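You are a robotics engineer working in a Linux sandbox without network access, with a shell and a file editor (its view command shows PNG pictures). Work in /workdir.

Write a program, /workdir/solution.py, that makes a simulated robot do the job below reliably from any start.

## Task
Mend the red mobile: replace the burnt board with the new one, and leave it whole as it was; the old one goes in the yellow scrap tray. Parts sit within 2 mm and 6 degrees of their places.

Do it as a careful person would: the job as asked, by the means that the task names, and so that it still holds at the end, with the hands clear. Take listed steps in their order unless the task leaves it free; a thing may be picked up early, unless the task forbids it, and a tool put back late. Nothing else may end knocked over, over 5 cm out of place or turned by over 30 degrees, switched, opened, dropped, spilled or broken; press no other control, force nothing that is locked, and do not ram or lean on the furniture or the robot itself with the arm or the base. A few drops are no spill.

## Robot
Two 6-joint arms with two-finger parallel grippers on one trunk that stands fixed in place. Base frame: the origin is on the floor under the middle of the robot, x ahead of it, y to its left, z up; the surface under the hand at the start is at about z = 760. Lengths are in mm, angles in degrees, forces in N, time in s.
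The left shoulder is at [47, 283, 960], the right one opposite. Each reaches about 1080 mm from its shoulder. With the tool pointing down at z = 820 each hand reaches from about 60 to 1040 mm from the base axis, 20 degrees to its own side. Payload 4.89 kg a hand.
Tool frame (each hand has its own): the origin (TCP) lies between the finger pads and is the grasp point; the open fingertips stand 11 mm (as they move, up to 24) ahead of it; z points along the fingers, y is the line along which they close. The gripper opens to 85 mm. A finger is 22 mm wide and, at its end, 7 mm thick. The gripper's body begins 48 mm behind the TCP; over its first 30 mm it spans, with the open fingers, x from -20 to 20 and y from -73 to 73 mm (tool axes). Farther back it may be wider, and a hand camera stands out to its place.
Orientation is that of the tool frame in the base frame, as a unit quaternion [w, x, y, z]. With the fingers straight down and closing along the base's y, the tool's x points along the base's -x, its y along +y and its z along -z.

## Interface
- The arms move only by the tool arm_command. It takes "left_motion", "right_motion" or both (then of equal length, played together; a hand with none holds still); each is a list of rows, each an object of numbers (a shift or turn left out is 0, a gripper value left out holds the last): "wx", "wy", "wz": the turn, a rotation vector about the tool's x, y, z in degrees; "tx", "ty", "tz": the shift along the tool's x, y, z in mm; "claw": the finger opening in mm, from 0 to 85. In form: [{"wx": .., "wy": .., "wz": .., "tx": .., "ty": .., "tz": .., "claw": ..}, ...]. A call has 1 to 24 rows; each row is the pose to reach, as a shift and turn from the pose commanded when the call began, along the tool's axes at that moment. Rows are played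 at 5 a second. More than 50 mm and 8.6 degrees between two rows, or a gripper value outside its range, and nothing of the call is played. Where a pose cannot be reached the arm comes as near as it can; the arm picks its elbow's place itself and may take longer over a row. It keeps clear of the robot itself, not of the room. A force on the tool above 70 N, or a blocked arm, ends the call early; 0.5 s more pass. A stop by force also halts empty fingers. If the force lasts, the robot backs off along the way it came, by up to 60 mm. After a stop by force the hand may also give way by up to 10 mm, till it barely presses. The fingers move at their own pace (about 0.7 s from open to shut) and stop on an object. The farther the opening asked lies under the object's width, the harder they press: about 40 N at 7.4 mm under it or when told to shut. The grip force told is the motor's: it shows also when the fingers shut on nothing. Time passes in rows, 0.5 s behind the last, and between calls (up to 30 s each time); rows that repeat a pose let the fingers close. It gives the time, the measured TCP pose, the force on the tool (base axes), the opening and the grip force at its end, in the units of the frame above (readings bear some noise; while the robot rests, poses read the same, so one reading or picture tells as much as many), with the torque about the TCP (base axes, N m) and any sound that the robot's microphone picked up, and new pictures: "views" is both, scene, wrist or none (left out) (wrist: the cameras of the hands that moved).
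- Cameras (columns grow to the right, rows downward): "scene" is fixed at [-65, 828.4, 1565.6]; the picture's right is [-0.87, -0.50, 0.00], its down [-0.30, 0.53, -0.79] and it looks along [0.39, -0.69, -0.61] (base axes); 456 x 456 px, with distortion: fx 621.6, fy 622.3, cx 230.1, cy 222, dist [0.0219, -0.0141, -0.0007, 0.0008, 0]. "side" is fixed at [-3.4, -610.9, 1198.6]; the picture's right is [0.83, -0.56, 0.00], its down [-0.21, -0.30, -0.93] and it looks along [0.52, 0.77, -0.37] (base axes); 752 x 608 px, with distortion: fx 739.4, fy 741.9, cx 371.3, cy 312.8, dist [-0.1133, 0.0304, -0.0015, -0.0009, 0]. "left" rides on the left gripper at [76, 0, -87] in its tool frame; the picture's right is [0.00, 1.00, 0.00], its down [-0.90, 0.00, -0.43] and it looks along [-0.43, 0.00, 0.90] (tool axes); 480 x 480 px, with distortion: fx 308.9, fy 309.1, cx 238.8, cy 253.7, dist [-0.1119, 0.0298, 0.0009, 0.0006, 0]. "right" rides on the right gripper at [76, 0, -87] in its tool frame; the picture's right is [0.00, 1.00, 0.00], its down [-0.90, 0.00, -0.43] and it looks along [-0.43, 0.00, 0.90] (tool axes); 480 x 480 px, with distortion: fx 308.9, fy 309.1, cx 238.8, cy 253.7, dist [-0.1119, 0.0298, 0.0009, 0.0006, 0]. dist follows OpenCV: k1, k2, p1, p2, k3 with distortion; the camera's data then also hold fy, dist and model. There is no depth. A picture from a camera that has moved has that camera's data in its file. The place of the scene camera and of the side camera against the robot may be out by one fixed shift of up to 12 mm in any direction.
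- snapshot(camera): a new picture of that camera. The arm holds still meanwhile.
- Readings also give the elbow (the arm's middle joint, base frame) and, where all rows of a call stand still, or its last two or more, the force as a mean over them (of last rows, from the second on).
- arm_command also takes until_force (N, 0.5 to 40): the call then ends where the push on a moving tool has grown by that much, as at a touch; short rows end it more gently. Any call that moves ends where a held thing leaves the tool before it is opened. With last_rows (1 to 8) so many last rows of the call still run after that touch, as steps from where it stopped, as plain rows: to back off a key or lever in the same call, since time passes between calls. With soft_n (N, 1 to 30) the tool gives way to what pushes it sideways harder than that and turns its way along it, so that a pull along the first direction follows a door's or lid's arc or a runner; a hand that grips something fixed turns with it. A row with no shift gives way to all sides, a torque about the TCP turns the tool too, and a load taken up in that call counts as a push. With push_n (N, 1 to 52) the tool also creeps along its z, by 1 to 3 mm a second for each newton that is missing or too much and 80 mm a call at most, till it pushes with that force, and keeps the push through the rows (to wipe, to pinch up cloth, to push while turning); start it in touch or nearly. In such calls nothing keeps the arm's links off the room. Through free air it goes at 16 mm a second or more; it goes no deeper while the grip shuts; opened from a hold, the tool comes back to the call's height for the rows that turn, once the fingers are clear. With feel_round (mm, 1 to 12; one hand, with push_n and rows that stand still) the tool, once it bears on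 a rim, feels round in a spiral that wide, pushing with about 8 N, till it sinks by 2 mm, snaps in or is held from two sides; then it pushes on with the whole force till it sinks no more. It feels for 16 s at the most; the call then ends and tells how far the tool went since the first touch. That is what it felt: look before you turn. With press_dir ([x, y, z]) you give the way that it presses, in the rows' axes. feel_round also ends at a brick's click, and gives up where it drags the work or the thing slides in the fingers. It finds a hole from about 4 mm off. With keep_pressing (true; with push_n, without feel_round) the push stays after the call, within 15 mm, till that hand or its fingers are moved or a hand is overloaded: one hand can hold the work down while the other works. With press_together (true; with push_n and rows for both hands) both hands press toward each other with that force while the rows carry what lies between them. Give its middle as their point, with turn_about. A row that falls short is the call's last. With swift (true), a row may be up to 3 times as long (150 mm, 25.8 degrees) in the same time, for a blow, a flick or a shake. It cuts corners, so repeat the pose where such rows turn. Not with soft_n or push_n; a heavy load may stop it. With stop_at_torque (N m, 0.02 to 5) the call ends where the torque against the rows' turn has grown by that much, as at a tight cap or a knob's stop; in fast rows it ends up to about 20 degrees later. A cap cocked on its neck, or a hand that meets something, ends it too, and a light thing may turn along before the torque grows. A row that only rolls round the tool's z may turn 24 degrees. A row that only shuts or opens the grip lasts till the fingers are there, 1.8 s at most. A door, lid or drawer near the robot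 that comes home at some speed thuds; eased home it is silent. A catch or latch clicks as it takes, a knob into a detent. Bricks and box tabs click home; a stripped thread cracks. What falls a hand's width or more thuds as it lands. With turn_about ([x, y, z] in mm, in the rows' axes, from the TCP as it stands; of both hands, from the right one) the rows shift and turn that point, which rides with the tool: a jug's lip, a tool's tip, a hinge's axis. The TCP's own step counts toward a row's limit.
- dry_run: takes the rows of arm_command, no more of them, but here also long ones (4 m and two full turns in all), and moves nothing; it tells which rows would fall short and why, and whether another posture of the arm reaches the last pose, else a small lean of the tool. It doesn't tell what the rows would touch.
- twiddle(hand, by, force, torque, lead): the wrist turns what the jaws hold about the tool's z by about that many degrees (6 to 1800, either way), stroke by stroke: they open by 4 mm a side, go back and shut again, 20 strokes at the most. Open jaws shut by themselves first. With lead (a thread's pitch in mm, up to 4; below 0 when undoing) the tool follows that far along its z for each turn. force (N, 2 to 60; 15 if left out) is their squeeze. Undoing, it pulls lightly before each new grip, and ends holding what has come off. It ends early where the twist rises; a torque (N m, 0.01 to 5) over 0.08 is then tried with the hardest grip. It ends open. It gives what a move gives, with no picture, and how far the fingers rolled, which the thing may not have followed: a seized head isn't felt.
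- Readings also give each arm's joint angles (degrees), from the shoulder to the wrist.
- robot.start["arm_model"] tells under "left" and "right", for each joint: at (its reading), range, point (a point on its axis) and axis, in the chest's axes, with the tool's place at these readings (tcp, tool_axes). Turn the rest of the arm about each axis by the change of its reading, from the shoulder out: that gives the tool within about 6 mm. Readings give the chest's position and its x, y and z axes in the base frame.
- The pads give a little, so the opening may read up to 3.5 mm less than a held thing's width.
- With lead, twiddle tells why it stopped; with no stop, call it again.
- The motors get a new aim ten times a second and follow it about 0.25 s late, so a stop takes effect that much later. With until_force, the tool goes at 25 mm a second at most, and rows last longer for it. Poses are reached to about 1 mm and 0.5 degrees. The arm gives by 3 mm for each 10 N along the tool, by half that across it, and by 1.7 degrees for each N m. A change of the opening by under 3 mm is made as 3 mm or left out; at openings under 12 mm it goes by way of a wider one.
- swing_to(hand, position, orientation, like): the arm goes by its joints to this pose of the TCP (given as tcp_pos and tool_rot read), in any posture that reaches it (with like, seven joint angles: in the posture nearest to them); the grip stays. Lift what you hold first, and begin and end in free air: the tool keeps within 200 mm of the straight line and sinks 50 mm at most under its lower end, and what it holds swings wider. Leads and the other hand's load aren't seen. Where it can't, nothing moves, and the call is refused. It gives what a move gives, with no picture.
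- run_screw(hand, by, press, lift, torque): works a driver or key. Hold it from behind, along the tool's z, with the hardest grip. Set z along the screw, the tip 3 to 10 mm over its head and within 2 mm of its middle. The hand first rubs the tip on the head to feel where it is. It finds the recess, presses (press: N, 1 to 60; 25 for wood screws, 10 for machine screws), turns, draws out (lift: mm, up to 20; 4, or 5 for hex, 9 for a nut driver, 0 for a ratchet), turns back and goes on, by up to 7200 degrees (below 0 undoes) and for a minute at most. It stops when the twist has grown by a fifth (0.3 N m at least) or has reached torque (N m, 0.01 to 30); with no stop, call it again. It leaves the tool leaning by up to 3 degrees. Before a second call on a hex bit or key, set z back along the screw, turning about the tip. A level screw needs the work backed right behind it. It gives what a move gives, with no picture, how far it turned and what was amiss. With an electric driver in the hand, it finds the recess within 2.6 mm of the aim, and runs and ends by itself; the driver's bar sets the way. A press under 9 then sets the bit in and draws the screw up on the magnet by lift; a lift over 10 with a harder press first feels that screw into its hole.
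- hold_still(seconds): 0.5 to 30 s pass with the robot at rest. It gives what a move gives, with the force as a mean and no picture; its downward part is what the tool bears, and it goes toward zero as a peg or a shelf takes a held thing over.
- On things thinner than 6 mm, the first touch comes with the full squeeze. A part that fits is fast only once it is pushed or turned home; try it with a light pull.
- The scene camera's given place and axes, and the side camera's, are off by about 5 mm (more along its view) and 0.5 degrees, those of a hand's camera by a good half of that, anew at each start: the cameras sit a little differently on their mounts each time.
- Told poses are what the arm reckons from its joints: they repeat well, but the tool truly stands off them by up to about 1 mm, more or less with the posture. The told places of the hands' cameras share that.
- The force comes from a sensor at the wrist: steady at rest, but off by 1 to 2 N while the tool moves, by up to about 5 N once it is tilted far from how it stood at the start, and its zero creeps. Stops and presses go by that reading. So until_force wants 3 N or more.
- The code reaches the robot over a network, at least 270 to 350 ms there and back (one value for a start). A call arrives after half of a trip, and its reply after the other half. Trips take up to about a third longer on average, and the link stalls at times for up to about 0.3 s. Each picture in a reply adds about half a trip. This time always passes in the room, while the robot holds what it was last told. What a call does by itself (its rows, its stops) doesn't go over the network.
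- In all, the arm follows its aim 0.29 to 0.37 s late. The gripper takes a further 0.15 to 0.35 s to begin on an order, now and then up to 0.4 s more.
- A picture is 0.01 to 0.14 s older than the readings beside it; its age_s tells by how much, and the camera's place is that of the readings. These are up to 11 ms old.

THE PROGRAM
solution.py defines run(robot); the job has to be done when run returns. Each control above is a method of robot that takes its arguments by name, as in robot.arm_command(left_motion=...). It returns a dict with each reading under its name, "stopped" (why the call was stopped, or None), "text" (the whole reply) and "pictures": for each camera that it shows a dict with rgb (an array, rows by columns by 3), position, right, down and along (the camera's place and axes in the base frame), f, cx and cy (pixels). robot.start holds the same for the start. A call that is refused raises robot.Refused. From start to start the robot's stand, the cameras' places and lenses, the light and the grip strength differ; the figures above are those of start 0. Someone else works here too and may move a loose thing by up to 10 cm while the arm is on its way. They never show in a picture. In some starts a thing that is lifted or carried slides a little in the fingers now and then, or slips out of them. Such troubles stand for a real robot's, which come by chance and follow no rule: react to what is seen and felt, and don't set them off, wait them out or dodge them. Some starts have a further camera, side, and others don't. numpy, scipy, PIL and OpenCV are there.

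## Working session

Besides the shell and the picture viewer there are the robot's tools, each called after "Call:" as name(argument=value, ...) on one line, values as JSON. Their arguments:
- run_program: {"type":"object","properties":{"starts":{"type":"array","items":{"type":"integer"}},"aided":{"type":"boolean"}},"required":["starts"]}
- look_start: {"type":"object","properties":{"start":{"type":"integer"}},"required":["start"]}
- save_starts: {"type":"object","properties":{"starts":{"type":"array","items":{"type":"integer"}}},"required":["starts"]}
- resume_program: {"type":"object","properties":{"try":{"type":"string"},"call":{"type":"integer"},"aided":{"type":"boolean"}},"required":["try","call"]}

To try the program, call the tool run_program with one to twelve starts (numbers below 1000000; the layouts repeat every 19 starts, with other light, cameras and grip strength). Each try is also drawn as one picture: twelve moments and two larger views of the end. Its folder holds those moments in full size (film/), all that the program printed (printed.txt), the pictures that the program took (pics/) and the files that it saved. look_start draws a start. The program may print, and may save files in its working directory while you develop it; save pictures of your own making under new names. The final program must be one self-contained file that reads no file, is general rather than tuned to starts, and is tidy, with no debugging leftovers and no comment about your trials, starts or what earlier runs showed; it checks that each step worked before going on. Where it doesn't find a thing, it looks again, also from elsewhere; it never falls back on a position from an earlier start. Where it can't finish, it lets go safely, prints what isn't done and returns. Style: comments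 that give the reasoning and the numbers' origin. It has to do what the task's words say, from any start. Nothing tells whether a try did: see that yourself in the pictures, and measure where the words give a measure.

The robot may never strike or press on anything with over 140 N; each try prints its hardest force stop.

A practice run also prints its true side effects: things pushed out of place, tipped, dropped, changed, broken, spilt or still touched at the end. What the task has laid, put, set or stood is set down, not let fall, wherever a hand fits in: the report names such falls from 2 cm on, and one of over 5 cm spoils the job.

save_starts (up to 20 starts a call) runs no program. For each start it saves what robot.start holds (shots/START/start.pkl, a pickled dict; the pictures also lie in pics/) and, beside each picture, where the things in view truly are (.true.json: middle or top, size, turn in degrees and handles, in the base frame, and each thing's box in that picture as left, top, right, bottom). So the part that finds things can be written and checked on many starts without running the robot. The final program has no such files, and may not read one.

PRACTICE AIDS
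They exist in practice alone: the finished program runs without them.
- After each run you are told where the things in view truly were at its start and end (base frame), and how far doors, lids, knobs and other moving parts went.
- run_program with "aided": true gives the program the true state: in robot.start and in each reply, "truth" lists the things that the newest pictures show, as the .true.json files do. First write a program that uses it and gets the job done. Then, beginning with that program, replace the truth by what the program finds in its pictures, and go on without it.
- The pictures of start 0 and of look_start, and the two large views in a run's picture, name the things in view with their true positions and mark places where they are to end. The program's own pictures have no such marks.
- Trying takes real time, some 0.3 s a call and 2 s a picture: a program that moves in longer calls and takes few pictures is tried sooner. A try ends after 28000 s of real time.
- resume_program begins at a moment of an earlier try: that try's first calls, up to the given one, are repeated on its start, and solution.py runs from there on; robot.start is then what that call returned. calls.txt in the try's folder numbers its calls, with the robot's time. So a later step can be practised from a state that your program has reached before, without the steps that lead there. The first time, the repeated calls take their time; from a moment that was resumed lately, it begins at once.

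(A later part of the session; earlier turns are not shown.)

```bash
cd /workdir; ls runs; cat runs/009_start6/printed.txt | cut -c1-200
```

```text
002_start0
003_start0
004_start0
005_start0
006_start0
007_start0
008_start1
009_start12
009_start2
009_start3
009_start6
       truth new board [515.0, 115.0, 777.0] -90.0 0 [773.0, 780.0]
       truth keypad shell [505.0, -60.0, 787.0] -90.0 0 [782.0, 791.0]
       truth battery cover [505.0, -60.0, 792.0] -90.0 0 [786.0, 798.0]
       truth leaflet [695.0, -20.0, 893.0] -90.0 0 [760.0, 1025.0]
       truth phone holder [505.0, -67.0, 775.0] -90.0 0 [766.0, 785.0]
       truth scrap tray [495.0, -265.0, 775.0] -90.0 0 [766.0, 784.0]
grip     t=37.2 [505.5, -60.0, 811.1] [  0.    0.  -89.8] F [-0.8, 0.0, 3.2] op 46.7 g 24.0  
!!       t=39.5 [505.0, -59.9, 818.2] [  0.    0.  -89.8] F [-0.5, 0.3, -0.4] op 46.7 g 24.2  {'heard': 'pop'}
    None
pulled   t=39.5 [505.0, -59.9, 818.2] [  0.    0.  -89.8] F [-0.5, 0.3, -0.4] op 46.7 g 24.2  {'heard': 'pop'}
lifted   t=40.8 [505.0, -59.9, 829.5] [  0.    0.  -89.8] F [-0.2, 0.0, -0.6] op 46.7 g 24.6  
       truth battery cover [505.0, -60.0, 810.0] -90.0 0 [805.0, 816.0]
carried  t=43.7 [390.0, -110.2, 829.2] [  0.    0.  -89.8] F [0.2, 0.1, 0.2] op 46.7 g 24.3  
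       truth small battery [505.0, -80.0, 791.0] -90.0 0 [788.0, 794.0]
       truth aerial clip [505.0, -42.0, 793.0] -90.0 0 [790.0, 796.0]
       truth battery cover [390.0, -110.0, 810.0] -90.0 0 [804.0, 816.0]
       truth burnt board [505.0, -72.0, 790.0] -90.0 0 [786.0, 794.0]
       truth battery cover [390.0, -110.0, 777.0] -90.0 0 [772.0, 783.0]
hover    t=46.0 [390.1, -110.1, 796.4] [  0.    0.  -89.8] F [-0.4, 0.0, 0.2] op 46.7 g 24.0  
touch    t=49.4 [389.8, -110.2, 790.6] [  0.    0.  -89.8] F [-0.9, 0.4, 0.8] op 46.7 g 23.7 stopped in row 10 (left hand): the force on the tool changed by as much as was asked; the commanded pose no
       truth battery cover [390.0, -110.0, 772.0] -90.0 0 [766.0, 777.0]
!!       t=79.1 [505.3, -39.9, 814.9] [ -0.   -0.2 -89.8] F [-0.5, -0.4, 0.5] op 32.8 g 15.2  {'heard': 'pop'}
    None
grip     t=79.1 [505.3, -39.9, 814.9] [ -0.   -0.2 -89.8] F [-0.5, -0.4, 0.5] op 32.8 g 15.2  {'heard': 'pop'}
pulled   t=81.3 [505.5, -40.0, 822.6] [ -0.   -0.2 -89.8] F [-0.3, -0.2, -0.4] op 32.8 g 14.8  
lifted   t=82.5 [505.5, -40.1, 829.6] [ -0.   -0.2 -89.8] F [-0.4, 0.1, -0.5] op 32.8 g 15.2  
       truth aerial clip [505.0, -42.0, 808.0] -90.0 0 [804.0, 811.0]
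carried  t=85.2 [389.5, -12.9, 830.1] [ -0.   -0.2 -89.8] F [0.2, -0.2, 0.4] op 32.8 g 15.2  
       truth aerial clip [390.0, -15.0, 808.0] -90.0 0 [805.0, 811.0]
       truth aerial clip [390.0, -14.0, 775.0] -90.0 0 [772.0, 778.0]
hover    t=87.4 [389.8, -12.6, 797.1] [ -0.   -0.2 -89.8] F [-0.3, 0.1, 0.1] op 32.8 g 14.7  
touch    t=91.0 [389.6, -12.7, 791.3] [ -0.   -0.2 -89.8] F [0.1, -0.7, 0.4] op 32.8 g 15.5 stopped in row 11 (left hand): the force on the tool changed by as much as was asked; the commanded pose now
       truth aerial clip [390.0, -14.0, 769.0] -90.0 0 [766.0, 772.0]
grip     t=102.8 [504.6, -80.2, 812.9] [ -0.   -0.2 -89.8] F [-0.3, 0.2, 0.0] op 33.9 g 14.5  
pulled   t=104.9 [504.8, -80.2, 821.0] [ -0.   -0.2 -89.8] F [-0.3, 0.4, -0.4] op 33.9 g 15.2  
lifted   t=106.1 [504.8, -80.2, 829.9] [ -0.   -0.2 -89.8] F [-0.4, 0.1, -0.9] op 33.9 g 14.4  
       truth small battery [505.0, -80.0, 808.0] -90.0 0 [805.0, 811.0]
carried  t=109.3 [389.7, 50.2, 830.1] [ -0.   -0.2 -89.8] F [-0.1, -0.8, 0.3] op 33.9 g 15.2  
       truth small battery [390.0, 50.0, 808.0] -90.0 0 [805.0, 811.0]
       truth small battery [390.0, 50.0, 775.0] -90.0 0 [772.0, 778.0]
hover    t=111.6 [390.1, 50.0, 797.3] [ -0.   -0.2 -89.8] F [0.0, -0.4, 0.6] op 33.9 g 14.6  
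touch    t=115.2 [390.2, 49.9, 791.0] [ -0.   -0.2 -89.8] F [0.0, -0.3, 1.0] op 33.9 g 15.2 stopped in row 11 (left hand): the force on the tool changed by as much as was asked; the commanded pose now
       truth small battery [390.0, 50.0, 769.0] -90.0 0 [766.0, 772.0]
grip     t=139.3 [505.2, -41.5, 812.9] [  0.    0.2 -90. ] F [-0.7, 0.1, 0.6] op 28.1 g 13.5  
pulled   t=141.5 [504.9, -41.4, 821.1] [  0.    0.2 -90. ] F [-0.4, 0.4, -0.6] op 28.1 g 13.8  
lifted   t=143.1 [505.2, -41.5, 832.1] [  0.    0.2 -90. ] F [-0.1, -0.2, -0.3] op 28.1 g 14.0  
       truth burnt board [505.0, -72.0, 809.0] -90.0 0 [805.0, 813.0]
!!       t=145.8 [498.5, -172.2, 832.0] [  0.2   0.3 -90. ] F [-0.5, 0.0, 0.1] op 23.2 g 0.2 stopped in row 7 (left hand): the held thing left the tool; the commanded pose is now the measured one 
    stopped in row 7 (left hand): the held thing left the tool; the commanded pose is now the measured one
carried  t=145.8 [498.5, -172.2, 832.0] [  0.2   0.3 -90. ] F [-0.5, 0.0, 0.1] op 23.2 g 0.2 stopped in row 7 (left hand): the held thing left the tool; the commanded pose is now the measured one 
       truth burnt board [498.0, -152.0, 785.0] -90.0 12 [772.0, 798.0]
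hover    t=148.8 [495.4, -234.2, 802.3] [  0.    0.2 -90. ] F [-0.4, 0.3, 0.3] op 23.2 g 0.1  
touch    t=152.9 [495.1, -233.8, 794.0] [  0.    0.2 -90. ] F [-1.0, 0.5, 3.0] op 23.2 g 0.7  
grip     t=198.6 [516.0, 145.8, 804.2] [  0.2   0.2 -90. ] F [0.8, 0.4, 4.2] op 24.4 g 2.2  
!!       t=200.1 [515.5, 145.4, 806.6] [  0.2   0.2 -90. ] F [-0.3, -0.1, -0.2] op 23.2 g 0.0 stopped in row 5 (left hand): the held thing left the tool; the commanded pose is now the measured one 
    stopped in row 5 (left hand): the held thing left the tool; the commanded pose is now the measured one
pulled   t=200.1 [515.5, 145.4, 806.6] [  0.2   0.2 -90. ] F [-0.3, -0.1, -0.2] op 23.2 g 0.0 stopped in row 5 (left hand): the held thing left the tool; the commanded pose is now the measured one 
lifted   t=201.7 [515.0, 145.6, 831.7] [  0.2   0.2 -90. ] F [-0.7, -0.4, -1.1] op 23.2 g 0.0  
       truth new board [514.0, 115.0, 777.0] -89.0 0 [773.0, 780.0]
carried  t=205.2 [505.5, -41.7, 831.1] [  0.2   0.3 -90. ] F [-0.5, -0.1, -0.3] op 23.2 g 0.1  
hover    t=207.1 [505.7, -41.5, 818.5] [  0.2   0.2 -90. ] F [-0.1, -0.3, 0.7] op 23.2 g 0.0  
touch    t=210.9 [505.3, -41.6, 811.8] [  0.2   0.2 -90. ] F [-0.1, -0.6, 1.1] op 23.2 g 0.0 stopped in row 12 (left hand): the force on the tool changed by as much as was asked; the commanded pose no
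grip     t=240.2 [390.5, 50.1, 791.3] [  0.2   0.4 -89.8] F [-0.4, -0.1, 0.3] op 33.9 g 14.7  
pulled   t=242.4 [390.2, 50.1, 798.4] [  0.2   0.4 -89.8] F [-0.5, 0.1, -0.8] op 33.9 g 14.8  
lifted   t=244.2 [390.4, 50.2, 829.9] [  0.2   0.4 -89.8] F [-0.4, -0.2, -0.5] op 33.9 g 15.4  
       truth small battery [390.0, 50.0, 808.0] -90.0 0 [805.0, 811.0]
carried  t=247.5 [505.5, -80.6, 829.6] [  0.2   0.4 -89.8] F [-0.6, 0.0, -0.1] op 33.9 g 14.9  
       truth small battery [505.0, -80.0, 807.0] -90.0 0 [804.0, 810.0]
       truth small battery [505.0, -80.0, 797.0] -90.0 0 [794.0, 800.0]
hover    t=249.4 [505.2, -80.0, 818.8] [  0.2   0.4 -89.8] F [-0.5, -0.1, 0.2] op 33.9 g 15.1  
touch    t=253.3 [505.4, -80.1, 811.2] [  0.2   0.4 -89.8] F [-0.1, -0.5, 0.2] op 33.9 g 15.4 stopped in row 12 (left hand): the force on the tool changed by as much as was asked; the commanded pose n
       truth small battery [505.0, -80.0, 789.0] -90.0 0 [786.0, 792.0]
       truth burnt board [498.0, -152.0, 785.0] -89.0 12 [772.0, 797.0]
grip     t=282.6 [390.6, -11.5, 790.3] [  0.1  -0.1 -89.8] F [-0.1, 0.1, 0.4] op 33.1 g 14.9  
pulled   t=284.8 [390.9, -11.6, 798.4] [  0.2  -0.2 -89.8] F [-0.2, -0.7, -0.7] op 33.1 g 15.8  
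lifted   t=286.7 [390.5, -11.4, 829.4] [  0.1  -0.1 -89.8] F [-0.2, -0.6, -0.8] op 33.1 g 15.0  
       truth aerial clip [391.0, -15.0, 810.0] -90.0 5 [806.0, 815.0]
carried  t=289.3 [506.3, -39.9, 830.3] [  0.1  -0.1 -89.8] F [-0.8, 0.1, -0.1] op 33.1 g 14.9  
       truth aerial clip [506.0, -43.0, 811.0] -90.0 5 [806.0, 815.0]
       truth aerial clip [506.0, -43.0, 802.0] -90.0 5 [797.0, 806.0]
hover    t=291.1 [505.5, -40.2, 820.8] [  0.1  -0.1 -89.8] F [0.0, -0.2, 0.4] op 33.1 g 15.1  
touch    t=294.4 [505.1, -39.2, 814.2] [  0.1  -0.1 -89.8] F [-1.2, 2.4, 0.4] op 33.1 g 14.9 stopped in row 10 (left hand): the force on the tool changed by as much as was asked; the commanded pose no
press    t=296.0 [505.4, -39.4, 813.6] [  0.1   0.1 -89.8] F [-1.7, 2.8, 0.6] op 33.1 g 14.9  
press    t=297.6 [505.4, -39.4, 813.4] [  0.1   0.1 -89.8] F [-1.9, 3.2, 2.5] op 33.1 g 15.1  
press    t=299.2 [505.4, -39.4, 813.4] [  0.1   0.1 -89.8] F [-1.7, 3.1, 2.5] op 33.1 g 14.9  
press    t=300.9 [505.5, -39.5, 813.1] [  0.1   0.1 -89.8] F [-2.3, 3.3, 4.3] op 33.1 g 14.9  
press    t=302.5 [505.5, -39.6, 813.1] [  0.2  -0.  -89.8] F [-2.8, 4.0, 7.1] op 33.1 g 14.8  
press    t=304.1 [505.5, -39.5, 812.9] [  0.2  -0.1 -89.8] F [-2.4, 2.8, 8.9] op 33.1 g 15.2  
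press    t=305.6 [505.7, -39.4, 812.0] [  0.2  -0.  -89.8] F [-3.3, 4.8, 10.1] op 33.1 g 15.2  
       truth aerial clip [506.0, -43.0, 794.0] -90.0 2 [790.0, 798.0]
eased    t=307.4 [505.6, -39.2, 812.5] [  0.2  -0.  -89.8] F [-1.1, 2.1, 1.2] op 33.1 g 14.7  
       truth aerial clip [505.0, -42.0, 794.0] -90.0 0 [791.0, 797.0]
grip     t=337.7 [390.9, -109.8, 790.7] [  0.2  -0.  -89.7] F [0.3, -0.2, 0.7] op 47.3 g 24.4  
pulled   t=339.9 [390.7, -109.7, 798.9] [  0.2  -0.  -89.7] F [0.0, -0.3, -0.5] op 47.3 g 24.1  
lifted   t=341.7 [390.6, -109.7, 829.8] [  0.2  -0.  -89.7] F [-0.2, -0.4, -0.4] op 47.3 g 24.0  
       truth battery cover [391.0, -110.0, 811.0] -90.0 0 [805.0, 817.0]
carried  t=344.6 [505.3, -59.8, 830.4] [  0.2  -0.  -89.8] F [0.0, -0.3, 0.2] op 47.3 g 24.5  
       truth battery cover [505.0, -60.0, 812.0] -90.0 0 [806.0, 818.0]
       truth battery cover [505.0, -60.0, 799.0] -90.0 0 [793.0, 805.0]
       truth burnt board [498.0, -153.0, 785.0] -90.0 11 [773.0, 797.0]
hover    t=346.5 [505.6, -59.8, 817.8] [  0.2  -0.  -89.7] F [0.1, 0.5, 0.2] op 47.3 g 24.7  
touch    t=350.0 [505.5, -59.7, 812.4] [  0.2  -0.1 -89.7] F [-0.4, -0.3, 0.8] op 47.3 g 24.3 stopped in row 10 (left hand): the force on the tool changed by as much as was asked; the commanded pose n
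press    t=351.7 [505.6, -59.6, 812.2] [  0.2  -0.2 -89.7] F [-0.5, 0.2, 2.0] op 47.3 g 24.6  
press    t=353.3 [505.6, -59.6, 812.1] [  0.2  -0.3 -89.8] F [-0.7, 0.7, 4.7] op 47.3 g 24.3  
press    t=355.0 [505.6, -59.7, 812.0] [  0.2  -0.2 -89.8] F [-1.4, 1.5, 7.1] op 47.3 g 24.5  
press    t=356.6 [505.6, -59.8, 812.0] [  0.2  -0.1 -89.8] F [-1.7, 1.6, 9.3] op 47.3 g 24.4  
press    t=358.2 [505.6, -59.8, 811.9] [  0.1  -0.1 -89.8] F [-2.4, 1.8, 11.8] op 47.3 g 24.4  
press    t=359.8 [505.6, -59.8, 811.9] [  0.1   0.1 -89.8] F [-3.0, 2.5, 13.9] op 47.3 g 24.0  
press    t=361.4 [505.7, -60.0, 811.9] [  0.1   0.1 -89.8] F [-2.9, 2.3, 16.0] op 47.3 g 24.6  
       truth battery cover [506.0, -60.0, 793.0] -90.0 0 [787.0, 799.0]
       truth burnt board [498.0, -154.0, 785.0] -90.0 8 [776.0, 794.0]
       truth scrap tray [495.0, -267.0, 775.0] -90.0 0 [766.0, 784.0]
eased    t=363.0 [505.5, -60.0, 812.2] [  0.3   0.2 -89.7] F [-0.7, -0.6, 0.7] op 46.7 g 23.8  
       truth battery cover [505.0, -60.0, 793.0] -90.0 0 [787.0, 800.0]
```

```bash
cd /workdir; ls; ls dev runs; cat dev/lib1.py; cat dev/e7.py
```

```text
dev
m_scene.png
pics
runs
shots
solution.py
start0
z.png
z2.png
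dev:
e1.py
e2.py
e3.py
e4.py
e5.py
e6.py
e7.py
lib0.py
lib1.py
mont.py
vis0.py

runs:
002_start0
003_start0
004_start0
005_start0
006_start0
007_start0
008_start1
009_start12
009_start2
009_start3
009_start6
import numpy as np, cv2, json, pickle, math
from scipy.spatial.transform import Rotation as Rot
np.set_printoptions(suppress=True,precision=2)
def quat_R(q):
    return Rot.from_quat([q[1], q[2], q[3], q[0]]).as_matrix()
DOWN = np.diag([-1.0, 1.0, -1.0])
def Rz(a): return Rot.from_euler('z', a, degrees=True).as_matrix()
def Ry(a): return Rot.from_euler('y', a, degrees=True).as_matrix()
def Rx(a): return Rot.from_euler('x', a, degrees=True).as_matrix()
def tool(yaw=0, pitch=0, roll=0):
    return Rz(yaw) @ DOWN @ Ry(-pitch) @ Rx(roll)
def reach(w): return float(np.interp(w,[0,14,25,38,47,60,85],[24.2,24.2,24.0,22.8,21.4,18.9,10.8]))
PARTS=('new board','small battery','aerial clip','battery cover','burnt board','keypad shell','scrap tray','phone holder','leaflet')
class Bot:
    def __init__(s, robot):
        s.r = robot; s.last = robot.start; s.n=0; s.known={}
        s.C={h:[s.pos(h),s.rot(h)] for h in ('left','right')}
        s.note(robot.start.get('truth'))
    def note(s,truth):
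        for t in truth or []:
            if t['name'] in PARTS and 'centre' in t:
                o=s.known.get(t['name'])
                if o is None or o['centre']!=t['centre'] or o['yaw']!=t['yaw'] or o['tilt']!=t['tilt']:
                    print('       truth',t['name'],t['centre'],t['yaw'],t['tilt'],t['foot_top_z'])
                s.known[t['name']]=t
    def pos(s, h='left'): return np.array(s.last[h+'_tcp_pos'], float)
    def rot(s, h='left'): return quat_R(s.last[h+'_tool_rot'])
    def say(s, tag='',h='left'):
        L=s.last; R=s.rot(h)
        print('%-8s t=%.1f'%(tag,L['time_s']), L[h+'_tcp_pos'], np.round(Rot.from_matrix(R@DOWN.T).as_euler('xyz',degrees=True),1), 'F', L[h+'_force'], 'op', L[h+'_opening'], 'g', L[h+'_gripper_force'], (L.get('stopped') or '')[:110], {k:v for k,v in L.items() if not k.startswith(('left','right','chest','stopped')) and k not in ('pictures','text','truth','time_s','arm_model')} or '')
    def go(s, p=None, R=None, step=30, astep=8, claw=None, hold=0, h='left', **kw):
        p0,R0=s.C[h]
        p=p0 if p is None else np.array(p,float)
        if R is None: R=R0
        d=R0.T@(p-p0); w=Rot.from_matrix(R0.T@R).as_rotvec(degrees=True)
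        n=max(1,int(math.ceil(max(np.linalg.norm(d)/step,np.linalg.norm(w)/astep))))
        if n+hold>24:
            f=24/(n+hold+1)*0.9
            s.go(p0+f*(p-p0),R0@Rot.from_rotvec(w*f,degrees=True).as_matrix(),step,astep,claw,0,h,**kw)
            if s.last['stopped']: return s.last
            return s.go(p,R,step,astep,claw,hold,h,**kw)
        rows=[dict(zip(('tx','ty','tz','wx','wy','wz'),[float(v) for v in np.r_[d*i/n,w*i/n]])) for i in list(range(1,n+1))+[n]*hold]
        if claw is not None:
            for r in rows: r['claw']=float(claw)
        s.last=s.r.arm_command(**{h+'_motion':rows},**kw)
        if s.last['stopped']:
            L=np.linalg.norm(p-p0)
            f=np.clip((s.pos(h)-p0)@(p-p0)/L**2,0,1) if L>0.1 else 1
            s.C[h]=[p0+f*(p-p0),R0@Rot.from_rotvec(w*f,degrees=True).as_matrix()]
        else: s.C[h]=[p,R]
        if 'push_n' in kw: s.C[h][0]=np.r_[s.C[h][0][:2],s.pos(h)[2]]
        if (s.last['stopped'] and 'as much as was asked' not in s.last['stopped']) or 'heard' in s.last:
            s.say('!!'); print('   ',s.last['stopped'])
        if 'out of reach' in s.last['text']: raise Exception(s.last['text'])
        return s.last
    def by(s,d,**kw): return s.go(s.C['left'][0]+np.array(d,float),**kw)
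    def grip(s,w): return s.go(claw=w)
    def snap(s, tag=None, cam='left'):
        r = s.r.snapshot(camera=cam)
        pic = r['pictures'][cam]; s.note(r.get('truth'))
        if tag:
            s.n+=1
            pickle.dump(dict(pic=pic, known=dict(s.known), last={k:v for k,v in s.last.items() if k not in('pictures','arm_model','truth')}), open('s%03d_%s.pkl'%(s.n,tag),'wb'))
        return pic
    def cam_at(s, target, dist, yaw=0, pitch=0, roll=0):
        R = tool(yaw,pitch,roll)
        along = R @ np.array([-0.4305,0,0.9026])
        return np.array(target,float) - along*dist - R @ np.array([76,0,-87.]), R
SPEC={'battery cover':(0,47,3.0,40),'aerial clip':(2,33,1.5,25),'small battery':(0,34,2,25),'burnt board':(30.5,28,3.3,25),'new board':(30.5,28,3.3,25)}
def run(robot):
    b = Bot(robot)
    x0,y0 = b.known['battery cover']['centre'][:2]
    b.go([x0,-600,1100],h='right')
    R=tool(-90)
    b.go([b.pos()[0],b.pos()[1],1085])
    b.go([x0-40,y0+60,1085],R)
    b.go([x0-20,y0+30,930],R); b.snap('over')
    def tour(tag,t,views):
        for d,yaw,pitch,roll in views:
            b.go(*b.cam_at(t,d,yaw,pitch,roll),hold=1); b.snap(tag)
    CAL=[(160,-90,0,0),(150,-90,-25,0),(150,-90,20,0),(150,-45,0,0),(150,0,0,0),(150,-90,0,15),(220,-90,0,0)]
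    def where(n):
        t=b.known[n]; return np.array(t['centre'][:2]),t['foot_top_z'][0],t['yaw']
    def pick(n):
        off,w,tip,F=SPEC[n]
        for k in range(4):
            xy,z,yaw=where(n); g=xy+Rz(yaw+90)[:2,1]*off
            b.go([*b.C['left'][0][:2],max(838,b.pos()[2])])
            b.go([*g,838],tool(yaw),claw=w+12,hold=1); b.snap('above_'+n[:3]+n[-3:])
            if np.linalg.norm(where(n)[0]-xy)<1.5: break
            print('MOVED',n)
        b.go([*g,z+tip+reach(w)],step=10,hold=1); b.snap('pre_'+n[:3]+n[-3:])
        b.grip(w-F/5); b.say('grip')
        b.by([0,0,8],step=1.5); b.say('pulled')
        b.go([*g,805+tip+reach(w)],step=10); b.say('lifted'); b.snap('held_'+n[:3]+n[-3:])
    def put(n,xy,z,press=0):
        off,w,tip,F=SPEC[n]
        g=np.array(xy)+[0,off]
        b.go([*g,b.C['left'][0][2]],R,step=20); b.say('carried')
        b.snap('carried_'+n[:3]+n[-3:])
        b.go([*g,z+tip+reach(w)+6],step=10); b.snap('hover_'+n[:3]+n[-3:]); b.say('hover')
        b.go([*g,z+tip+reach(w)-4],step=0.8,until_force=3); b.say('touch')
        if press:
            for k in range(7):
                b.by([0,0,-1.0],hold=2); b.say('press')
                if b.last['left_force'][2]>press: break
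            b.snap('pressed_'+n[:3]+n[-3:])
            b.go([*g,b.pos()[2]]); b.say('eased')
        b.grip(w+12)
        b.go([*g,838],step=15); b.snap('left_'+n[:3]+n[-3:])
    tour('closed',[x0,y0,795],CAL)
    pick('battery cover'); put('battery cover',[x0-115,y0-50],766)
    b.grip(85); tour('open',[x0,y0,795],CAL[:5])
    pick('aerial clip'); put('aerial clip',[x0-115,y0+45],766)
    pick('small battery'); put('small battery',[x0-115,y0+110],766)
    b.grip(85); tour('burnt',[x0,y0,795],CAL[:3])
    b.go([x0,y0,900],R); b.snap('over')
    pick('burnt board'); put('burnt board',b.known['scrap tray']['centre'][:2],770)
    b.grip(85); tour('empty',[x0,y0,795],CAL[:5])
    tour('newb',[*where('new board')[0],777],CAL[:5])
    pick('new board'); put('new board',[x0,y0-12],786)
    b.grip(85); tour('batt',[*where('small battery')[0],777],CAL[:5])
    pick('small battery'); put('small battery',[x0,y0-20],788)
    b.grip(85); tour('clip',[*where('aerial clip')[0],777],CAL[:5])
    pick('aerial clip'); put('aerial clip',[x0,y0+18],790,press=16)
    b.grip(85); tour('cover',[*where('battery cover')[0],777],CAL[:5])
    pick('battery cover'); put('battery cover',[x0,y0],786.5,press=20)
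    b.grip(85); tour('end',[x0,y0,795],CAL[:3])
```

```bash
cd /workdir; cat dev/vis0.py; cat dev/mont.py; ls runs/009_start6 | head -50
```

```text
import numpy as np, cv2, pickle
from scipy.spatial.transform import Rotation as Rot
class Cam:
    def __init__(s,pic,delta=None):
        s.rgb=pic['rgb']; s.pic=pic
        R=np.array([pic['right'],pic['down'],pic['along']],float).T
        u,_,vt=np.linalg.svd(R); R=u@vt
        s.R0=R; s.c0=np.array(pic['position'],float)
        s.f=pic['f']; s.fy=pic.get('fy',s.f); s.cx=pic['cx']; s.cy=pic['cy']; s.k=np.array(pic.get('dist',[0]*5),float)
        s.set(delta if delta is not None else np.zeros(6))
    def set(s,d):
        s.c=s.c0+s.R0@d[:3]; s.R=s.R0@Rot.from_rotvec(d[3:],degrees=True).as_matrix()
    def proj(s,P):
        q=(np.asarray(P,float)-s.c)@s.R
        x=q[...,0]/q[...,2]; y=q[...,1]/q[...,2]; r2=x*x+y*y
        k1,k2,p1,p2,k3=s.k
        g=1+r2*(k1+r2*(k2+r2*k3))
        return np.stack([s.f*(x*g+2*p1*x*y+p2*(r2+2*x*x))+s.cx, s.fy*(y*g+p1*(r2+2*y*y)+2*p2*x*y)+s.cy],-1)
    def ortho(s,x0,x1,y0,y1,z,res):
        # image: up=+x, left=+y
        xs=np.arange(x1,x0,-res); ys=np.arange(y1,y0,-res)
        X,Y=np.meshgrid(xs,ys,indexing='ij')
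        uv=s.proj(np.stack([X,Y,X*0+z],-1)).astype(np.float32)
        return cv2.remap(s.rgb,uv[...,0],uv[...,1],cv2.INTER_CUBIC)
def load(f): return pickle.load(open(f if f.endswith('.pkl') else f+'.pkl','rb'))
def grid(im,x1,y1,res,cx,cy):
    im=np.ascontiguousarray(im[:,:,::-1])
    for v in range(-100,101,10):
        r=int(round((x1-cx-v)/res)); c=int(round((y1-cy-v)/res))
        cv2.line(im,(0,r),(12,r),(0,255,255),1); cv2.putText(im,str(v),(14,r+4),0,0.4,(0,255,255),1)
        cv2.line(im,(c,0),(c,12),(0,255,255),1); cv2.putText(im,str(v),(c-8,24),0,0.4,(0,255,255),1)
    return im
import sys,cv2,numpy as np
# mont.py out cols scale [rot] files...
out=sys.argv[1]; cols=int(sys.argv[2]); sc=float(sys.argv[3]); fs=sys.argv[4:]
rot=False; crop=None
if fs[0]=='rot': rot=True; fs=fs[1:]
if fs[0].startswith('crop='):
    crop=[int(v) for v in fs[0][5:].split(',')]; fs=fs[1:]
ims=[]
for f in fs:
    im=cv2.imread(f)
    if crop: im=im[crop[1]:crop[3],crop[0]:crop[2]]
    if rot: im=im[::-1,::-1]
    im=cv2.resize(im,None,fx=sc,fy=sc,interpolation=cv2.INTER_CUBIC if sc>=1 else cv2.INTER_AREA)
    cv2.putText(im,'/'.join(f.split('/')[-2:]),(4,14),0,0.45,(0,255,255),1)
    ims.append(im)
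H=max(i.shape[0] for i in ims); W=max(i.shape[1] for i in ims)
ims=[cv2.copyMakeBorder(i,0,H-i.shape[0],0,W-i.shape[1],0) for i in ims]
while len(ims)%cols: ims.append(ims[0]*0)
cv2.imwrite(out,np.vstack([np.hstack(ims[r:r+cols]) for r in range(0,len(ims),cols)]))
calls.txt
film
film.png
pics
printed.txt
s001_over.pkl
s002_closed.pkl
s003_closed.pkl
s004_closed.pkl
s005_closed.pkl
s006_closed.pkl
s007_closed.pkl
s008_closed.pkl
s009_above_batver.pkl
s010_pre_batver.pkl
s011_held_batver.pkl
s012_carried_batver.pkl
s013_hover_batver.pkl
s014_left_batver.pkl
s015_open.pkl
s016_open.pkl
s017_open.pkl
s018_open.pkl
s019_open.pkl
s020_above_aerlip.pkl
s021_pre_aerlip.pkl
s022_held_aerlip.pkl
s023_carried_aerlip.pkl
s024_hover_aerlip.pkl
s025_left_aerlip.pkl
s026_above_smaery.pkl
s027_pre_smaery.pkl
s028_held_smaery.pkl
s029_carried_smaery.pkl
s030_hover_smaery.pkl
s031_left_smaery.pkl
s032_burnt.pkl
s033_burnt.pkl
s034_burnt.pkl
s035_over.pkl
s036_above_burard.pkl
s037_pre_burard.pkl
s038_held_burard.pkl
s039_carried_burard.pkl
s040_hover_burard.pkl
s041_left_burard.pkl
s042_empty.pkl
s043_empty.pkl
s044_empty.pkl
s045_empty.pkl
```

```bash
cd /workdir; cat runs/009_start3/printed.txt | cut -c1-220 | head -150
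```

```text
       truth new board [415.0, 165.0, 777.0] -90.0 0 [773.0, 780.0]
       truth keypad shell [405.0, -10.0, 787.0] -90.0 0 [782.0, 791.0]
       truth battery cover [405.0, -10.0, 792.0] -90.0 0 [786.0, 798.0]
       truth leaflet [595.0, 30.0, 893.0] -90.0 0 [760.0, 1025.0]
       truth scrap tray [395.0, -215.0, 775.0] -90.0 0 [766.0, 784.0]
       truth phone holder [405.0, -17.0, 775.0] -90.0 0 [766.0, 785.0]
!!       t=39.9 [404.9, -9.9, 810.5] [ -0.2   0.  -89.9] F [-0.3, 0.7, 0.3] op 46.7 g 30.1  {'heard': 'pop'}
    None
grip     t=39.9 [404.9, -9.9, 810.5] [ -0.2   0.  -89.9] F [-0.3, 0.7, 0.3] op 46.7 g 30.1  {'heard': 'pop'}
pulled   t=42.1 [405.1, -10.0, 818.5] [ -0.2   0.  -89.9] F [-0.6, 0.3, -0.3] op 46.7 g 29.9  
lifted   t=43.5 [404.8, -10.0, 829.1] [ -0.2   0.  -89.9] F [-0.3, 0.5, -0.1] op 46.7 g 30.5  
       truth battery cover [405.0, -10.0, 811.0] -90.0 0 [805.0, 816.0]
carried  t=46.7 [290.3, -59.4, 829.1] [ -0.2   0.  -89.9] F [0.0, 0.7, 0.1] op 46.7 g 30.4  
       truth small battery [405.0, -30.0, 791.0] -90.0 0 [788.0, 794.0]
       truth aerial clip [405.0, 8.0, 793.0] -90.0 0 [790.0, 796.0]
       truth battery cover [290.0, -60.0, 811.0] -90.0 0 [805.0, 816.0]
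       truth burnt board [405.0, -22.0, 790.0] -90.0 0 [786.0, 794.0]
       truth battery cover [291.0, -60.0, 778.0] -90.0 0 [772.0, 783.0]
hover    t=49.0 [290.5, -59.7, 796.2] [ -0.2   0.  -89.9] F [-0.2, -0.1, 0.1] op 46.7 g 30.0  
touch    t=52.5 [290.5, -59.7, 790.1] [ -0.2   0.  -89.9] F [0.0, 0.6, 1.8] op 46.7 g 29.7 stopped in row 11 (left hand): the force on the tool changed by as much as was asked; the commanded pose now l 
       truth battery cover [291.0, -60.0, 772.0] -90.0 0 [766.0, 777.0]
!!       t=82.4 [405.6, 10.2, 814.6] [  0.   0. -90.] F [-1.0, 0.4, 0.8] op 32.7 g 18.2  {'heard': 'pop'}
    None
grip     t=82.4 [405.6, 10.2, 814.6] [  0.   0. -90.] F [-1.0, 0.4, 0.8] op 32.7 g 18.2  {'heard': 'pop'}
pulled   t=84.6 [405.5, 10.4, 823.2] [  0.   0. -90.] F [-0.1, 0.8, 0.0] op 32.7 g 18.0  
lifted   t=85.8 [405.2, 10.1, 829.9] [  0.   0. -90.] F [-0.5, 0.7, 0.1] op 32.7 g 18.8  
       truth aerial clip [405.0, 8.0, 808.0] -90.0 1 [805.0, 812.0]
carried  t=88.5 [290.5, 37.0, 830.0] [  0.   0. -90.] F [-0.4, 0.8, -0.3] op 32.7 g 17.9  
       truth aerial clip [291.0, 35.0, 808.0] -90.0 1 [805.0, 812.0]
       truth aerial clip [291.0, 35.0, 775.0] -90.0 1 [772.0, 778.0]
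hover    t=91.1 [290.7, 37.4, 797.0] [  0.   0. -90.] F [-0.3, 0.4, 0.7] op 32.7 g 17.7  
touch    t=94.7 [290.7, 37.3, 791.1] [  0.   0. -90.] F [-0.4, 0.7, 1.1] op 32.7 g 17.5 stopped in row 11 (left hand): the force on the tool changed by as much as was asked; the commanded pose now l 
       truth aerial clip [291.0, 35.0, 769.0] -90.0 0 [766.0, 772.0]
grip     t=106.3 [405.4, -29.4, 813.4] [ -0.2   0.  -90. ] F [-0.5, 1.0, 0.5] op 33.8 g 15.5  
pulled   t=108.5 [405.2, -29.4, 821.3] [  0.   0. -90.] F [-0.5, 0.5, -0.2] op 33.8 g 15.2  
lifted   t=109.8 [405.3, -29.2, 830.1] [  0.   0. -90.] F [-0.5, 0.3, -1.1] op 33.8 g 14.7  
       truth small battery [406.0, -30.0, 808.0] -90.0 0 [805.0, 811.0]
carried  t=113.1 [290.4, 100.4, 829.8] [  0.   0. -90.] F [0.1, 0.4, -0.4] op 33.8 g 14.7  
       truth small battery [291.0, 100.0, 807.0] -90.0 0 [804.0, 810.0]
       truth small battery [291.0, 100.0, 774.0] -90.0 0 [771.0, 777.0]
hover    t=115.5 [290.5, 100.5, 796.9] [  0.   0. -90.] F [-0.3, 0.7, 0.0] op 33.8 g 15.0  
touch    t=118.9 [290.5, 100.2, 791.6] [ -0.1  -0.1 -90. ] F [0.0, 0.6, 1.7] op 33.8 g 15.2 stopped in row 10 (left hand): the force on the tool changed by as much as was asked; the commanded pose now l 
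       truth small battery [291.0, 100.0, 769.0] -90.0 0 [766.0, 772.0]
grip     t=142.8 [405.0, 8.7, 813.3] [ -0.2   0.  -89.8] F [-0.6, 0.6, 0.5] op 28.1 g 15.1  
pulled   t=145.0 [405.2, 9.0, 820.7] [ -0.2   0.  -89.8] F [-1.1, 0.6, -0.2] op 28.1 g 14.8  
lifted   t=146.5 [405.2, 8.7, 832.2] [ -0.2  -0.1 -89.8] F [-0.4, 0.6, -0.9] op 28.1 g 15.4  
       truth burnt board [405.0, -22.0, 809.0] -90.0 0 [805.0, 813.0]
carried  t=150.1 [395.0, -183.9, 831.7] [  0.2  -0.1 -89.8] F [-0.6, 1.0, -0.1] op 28.1 g 15.2  
       truth burnt board [395.0, -215.0, 808.0] -90.0 0 [804.0, 812.0]
       truth burnt board [396.0, -215.0, 780.0] -90.0 0 [776.0, 784.0]
hover    t=152.3 [395.4, -184.1, 803.0] [  0.2  -0.1 -89.8] F [-0.2, 0.6, 0.6] op 28.1 g 15.4  
touch    t=155.7 [395.3, -184.0, 797.3] [  0.1  -0.1 -89.8] F [-0.1, 0.6, 1.0] op 28.1 g 15.3 stopped in row 10 (left hand): the force on the tool changed by as much as was asked; the commanded pose now l 
       truth burnt board [395.0, -215.0, 774.0] -90.0 0 [770.0, 777.0]
grip     t=201.8 [415.5, 196.0, 799.7] [  0.1   0.1 -90.2] F [-0.7, 1.0, 0.3] op 28.5 g 17.7  
pulled   t=204.0 [415.8, 195.8, 807.7] [  0.1   0.1 -90.2] F [-0.9, 0.9, -0.6] op 28.5 g 18.0  
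lifted   t=205.7 [415.3, 196.1, 831.7] [  0.1   0.1 -90.2] F [-0.5, 0.9, -0.5] op 28.5 g 17.7  
       truth new board [415.0, 165.0, 809.0] -92.0 1 [805.0, 814.0]
carried  t=209.2 [406.0, 8.8, 831.6] [  0.1   0.1 -90.2] F [-0.4, 1.5, -0.2] op 28.1 g 17.7  
       truth new board [406.0, -22.0, 806.0] -90.0 3 [800.0, 812.0]
       truth new board [406.0, -22.0, 793.0] -90.0 3 [787.0, 800.0]
hover    t=211.1 [405.6, 8.9, 818.9] [  0.1   0.1 -90.2] F [-0.2, 0.8, 0.4] op 28.1 g 17.4  
touch    t=213.4 [405.4, 8.9, 817.1] [  0.1   0.1 -90.2] F [-0.7, 0.6, 0.8] op 28.1 g 18.0 stopped in row 5 (left hand): the force on the tool changed by as much as was asked; the commanded pose now li 
       truth new board [405.0, -22.0, 790.0] -90.0 0 [786.0, 794.0]
grip     t=243.0 [291.8, 100.5, 791.7] [  0.1  -0.2 -89.8] F [-0.3, 0.6, 1.4] op 33.8 g 15.3  
pulled   t=245.2 [291.8, 100.5, 799.0] [ -0.   -0.2 -89.8] F [-0.7, 0.1, -0.6] op 33.8 g 15.0  
lifted   t=247.0 [291.7, 100.7, 830.2] [ -0.   -0.2 -89.8] F [-0.3, 0.3, -1.1] op 33.8 g 15.2  
       truth small battery [292.0, 100.0, 807.0] -90.0 0 [804.0, 810.0]
carried  t=250.3 [405.6, -29.3, 830.2] [ -0.1  -0.1 -89.8] F [-0.6, 1.2, -0.2] op 33.8 g 14.9  
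       truth small battery [406.0, -30.0, 807.0] -90.0 0 [804.0, 810.0]
       truth small battery [406.0, -30.0, 797.0] -90.0 0 [794.0, 800.0]
hover    t=252.2 [405.9, -29.5, 819.6] [  0.1  -0.2 -89.8] F [-0.6, 0.9, 0.3] op 33.8 g 15.1  
touch    t=255.5 [406.0, -29.5, 815.4] [  0.1  -0.2 -89.8] F [-0.3, 1.1, 1.3] op 33.8 g 15.4 stopped in row 9 (left hand): the force on the tool changed by as much as was asked; the commanded pose now li 
       truth small battery [407.0, -30.0, 792.0] -90.0 3 [788.0, 795.0]
grip     t=285.7 [292.0, 37.7, 790.5] [ -0.1  -0.1 -90. ] F [-0.3, 0.9, 0.0] op 33.1 g 18.0  
pulled   t=287.9 [292.1, 37.8, 798.2] [ -0.1  -0.1 -90. ] F [-0.1, 0.8, -0.4] op 33.1 g 18.3  
lifted   t=289.8 [292.1, 37.5, 829.2] [ -0.1  -0.1 -90. ] F [-0.7, 1.1, -0.6] op 33.1 g 17.4  
       truth aerial clip [292.0, 35.0, 810.0] -90.0 5 [806.0, 815.0]
carried  t=292.6 [405.8, 11.0, 829.2] [ -0.1  -0.1 -90. ] F [-1.4, 1.1, -0.2] op 33.1 g 17.8  
       truth aerial clip [406.0, 8.0, 810.0] -90.0 5 [806.0, 814.0]
       truth aerial clip [406.0, 8.0, 802.0] -90.0 5 [797.0, 806.0]
hover    t=294.3 [405.5, 10.8, 820.8] [ -0.1  -0.1 -90. ] F [-0.4, 0.9, -0.1] op 33.1 g 17.6  
touch    t=297.5 [404.9, 10.7, 814.8] [ -0.1  -0.1 -90. ] F [-1.6, 0.8, -0.2] op 33.1 g 17.6 stopped in row 9 (left hand): the force on the tool changed by as much as was asked; the commanded pose now li 
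press    t=299.1 [405.3, 10.3, 814.1] [ -0.1  -0.1 -90.1] F [-3.2, 1.8, 0.1] op 33.1 g 18.1  
press    t=300.7 [405.4, 10.2, 813.6] [ -0.1  -0.1 -90.1] F [-3.7, 2.7, 1.7] op 33.1 g 17.9  
press    t=302.4 [405.5, 10.3, 813.5] [ -0.1  -0.1 -90. ] F [-3.9, 2.2, 2.6] op 33.1 g 18.6  
press    t=304.0 [405.3, 10.2, 813.2] [  0.1  -0.2 -90.1] F [-3.2, 1.8, 4.3] op 33.1 g 17.9  
press    t=305.6 [405.5, 10.0, 813.1] [  0.   -0.2 -90.1] F [-4.8, 3.5, 7.2] op 33.1 g 18.4  
press    t=307.2 [405.5, 10.4, 812.7] [  0.2  -0.3 -90.1] F [-4.8, 1.4, 9.4] op 33.1 g 17.6  
!!       t=308.9 [405.1, 10.6, 811.5] [  0.2  -0.3 -90.1] F [-4.7, 3.3, 8.3] op 33.1 g 17.9  {'heard': 'snap'}
    None
press    t=308.9 [405.1, 10.6, 811.5] [  0.2  -0.3 -90.1] F [-4.7, 3.3, 8.3] op 33.1 g 17.9  {'heard': 'snap'}
       truth small battery [406.0, -30.0, 792.0] -90.0 2 [788.0, 795.0]
       truth aerial clip [405.0, 8.0, 793.0] -90.0 2 [789.0, 797.0]
       truth phone holder [405.0, -18.0, 775.0] -90.0 0 [766.0, 785.0]
eased    t=310.7 [405.1, 10.5, 811.5] [  0.   -0.2 -90. ] F [-3.8, 3.1, 0.4] op 33.1 g 17.9  
       truth small battery [406.0, -30.0, 792.0] -90.0 3 [788.0, 795.0]
       truth aerial clip [405.0, 8.0, 793.0] -90.0 0 [790.0, 796.0]
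       truth burnt board [396.0, -215.0, 774.0] -90.0 0 [770.0, 777.0]
grip     t=341.8 [292.0, -59.7, 790.9] [ -0.   -0.2 -89.9] F [-0.8, 1.1, 0.7] op 46.7 g 30.2  
pulled   t=344.0 [291.8, -59.7, 798.7] [ -0.   -0.2 -89.9] F [-0.7, 1.1, -0.8] op 46.7 g 30.4  
lifted   t=345.8 [291.7, -59.1, 829.9] [  0.1  -0.1 -89.9] F [-0.4, 0.8, -0.6] op 46.7 g 30.1  
       truth battery cover [292.0, -60.0, 811.0] -90.0 0 [805.0, 817.0]
carried  t=348.8 [405.9, -9.6, 829.8] [  0.2   0.2 -90. ] F [-0.8, 0.9, 0.1] op 46.7 g 30.4  
       truth battery cover [406.0, -10.0, 808.0] -90.0 0 [802.0, 814.0]
       truth battery cover [406.0, -10.0, 795.0] -90.0 0 [789.0, 802.0]
hover    t=350.7 [405.8, -9.7, 817.0] [  0.2   0.2 -90. ] F [-0.6, 1.1, 0.1] op 46.7 g 30.7  
touch    t=353.3 [405.3, -9.6, 814.9] [  0.2   0.2 -90. ] F [-0.9, 0.5, 1.0] op 46.7 g 29.7 stopped in row 6 (left hand): the force on the tool changed by as much as was asked; the commanded pose now li 
press    t=354.9 [405.6, -9.7, 814.7] [  0.   0. -90.] F [-4.1, 1.2, 2.9] op 46.7 g 30.3  
press    t=356.5 [405.5, -9.6, 814.6] [  0.   -0.2 -90. ] F [-3.3, -0.1, 5.6] op 46.7 g 30.7  
press    t=358.1 [405.4, -9.8, 814.6] [  0.2   0.  -90. ] F [-2.2, 2.2, 7.9] op 46.7 g 30.1  
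press    t=359.7 [405.5, -9.8, 814.5] [  0.   -0.2 -90. ] F [-3.8, 0.7, 10.3] op 46.7 g 30.2  
press    t=361.4 [405.5, -9.8, 814.5] [  0.   -0.2 -90. ] F [-4.4, 1.0, 13.1] op 46.7 g 30.1  
press    t=362.9 [405.6, -9.8, 814.5] [  0.   -0.2 -90. ] F [-4.7, 1.8, 15.5] op 46.7 g 30.9  
press    t=364.6 [405.6, -9.8, 814.5] [  0.   -0.2 -90. ] F [-5.0, 2.2, 18.0] op 46.7 g 30.0  
       truth battery cover [406.0, -10.0, 793.0] -90.0 0 [787.0, 799.0]
eased    t=366.4 [405.6, -9.5, 814.7] [  0.   -0.2 -90. ] F [-2.4, -0.3, 1.5] op 46.7 g 30.1  
```

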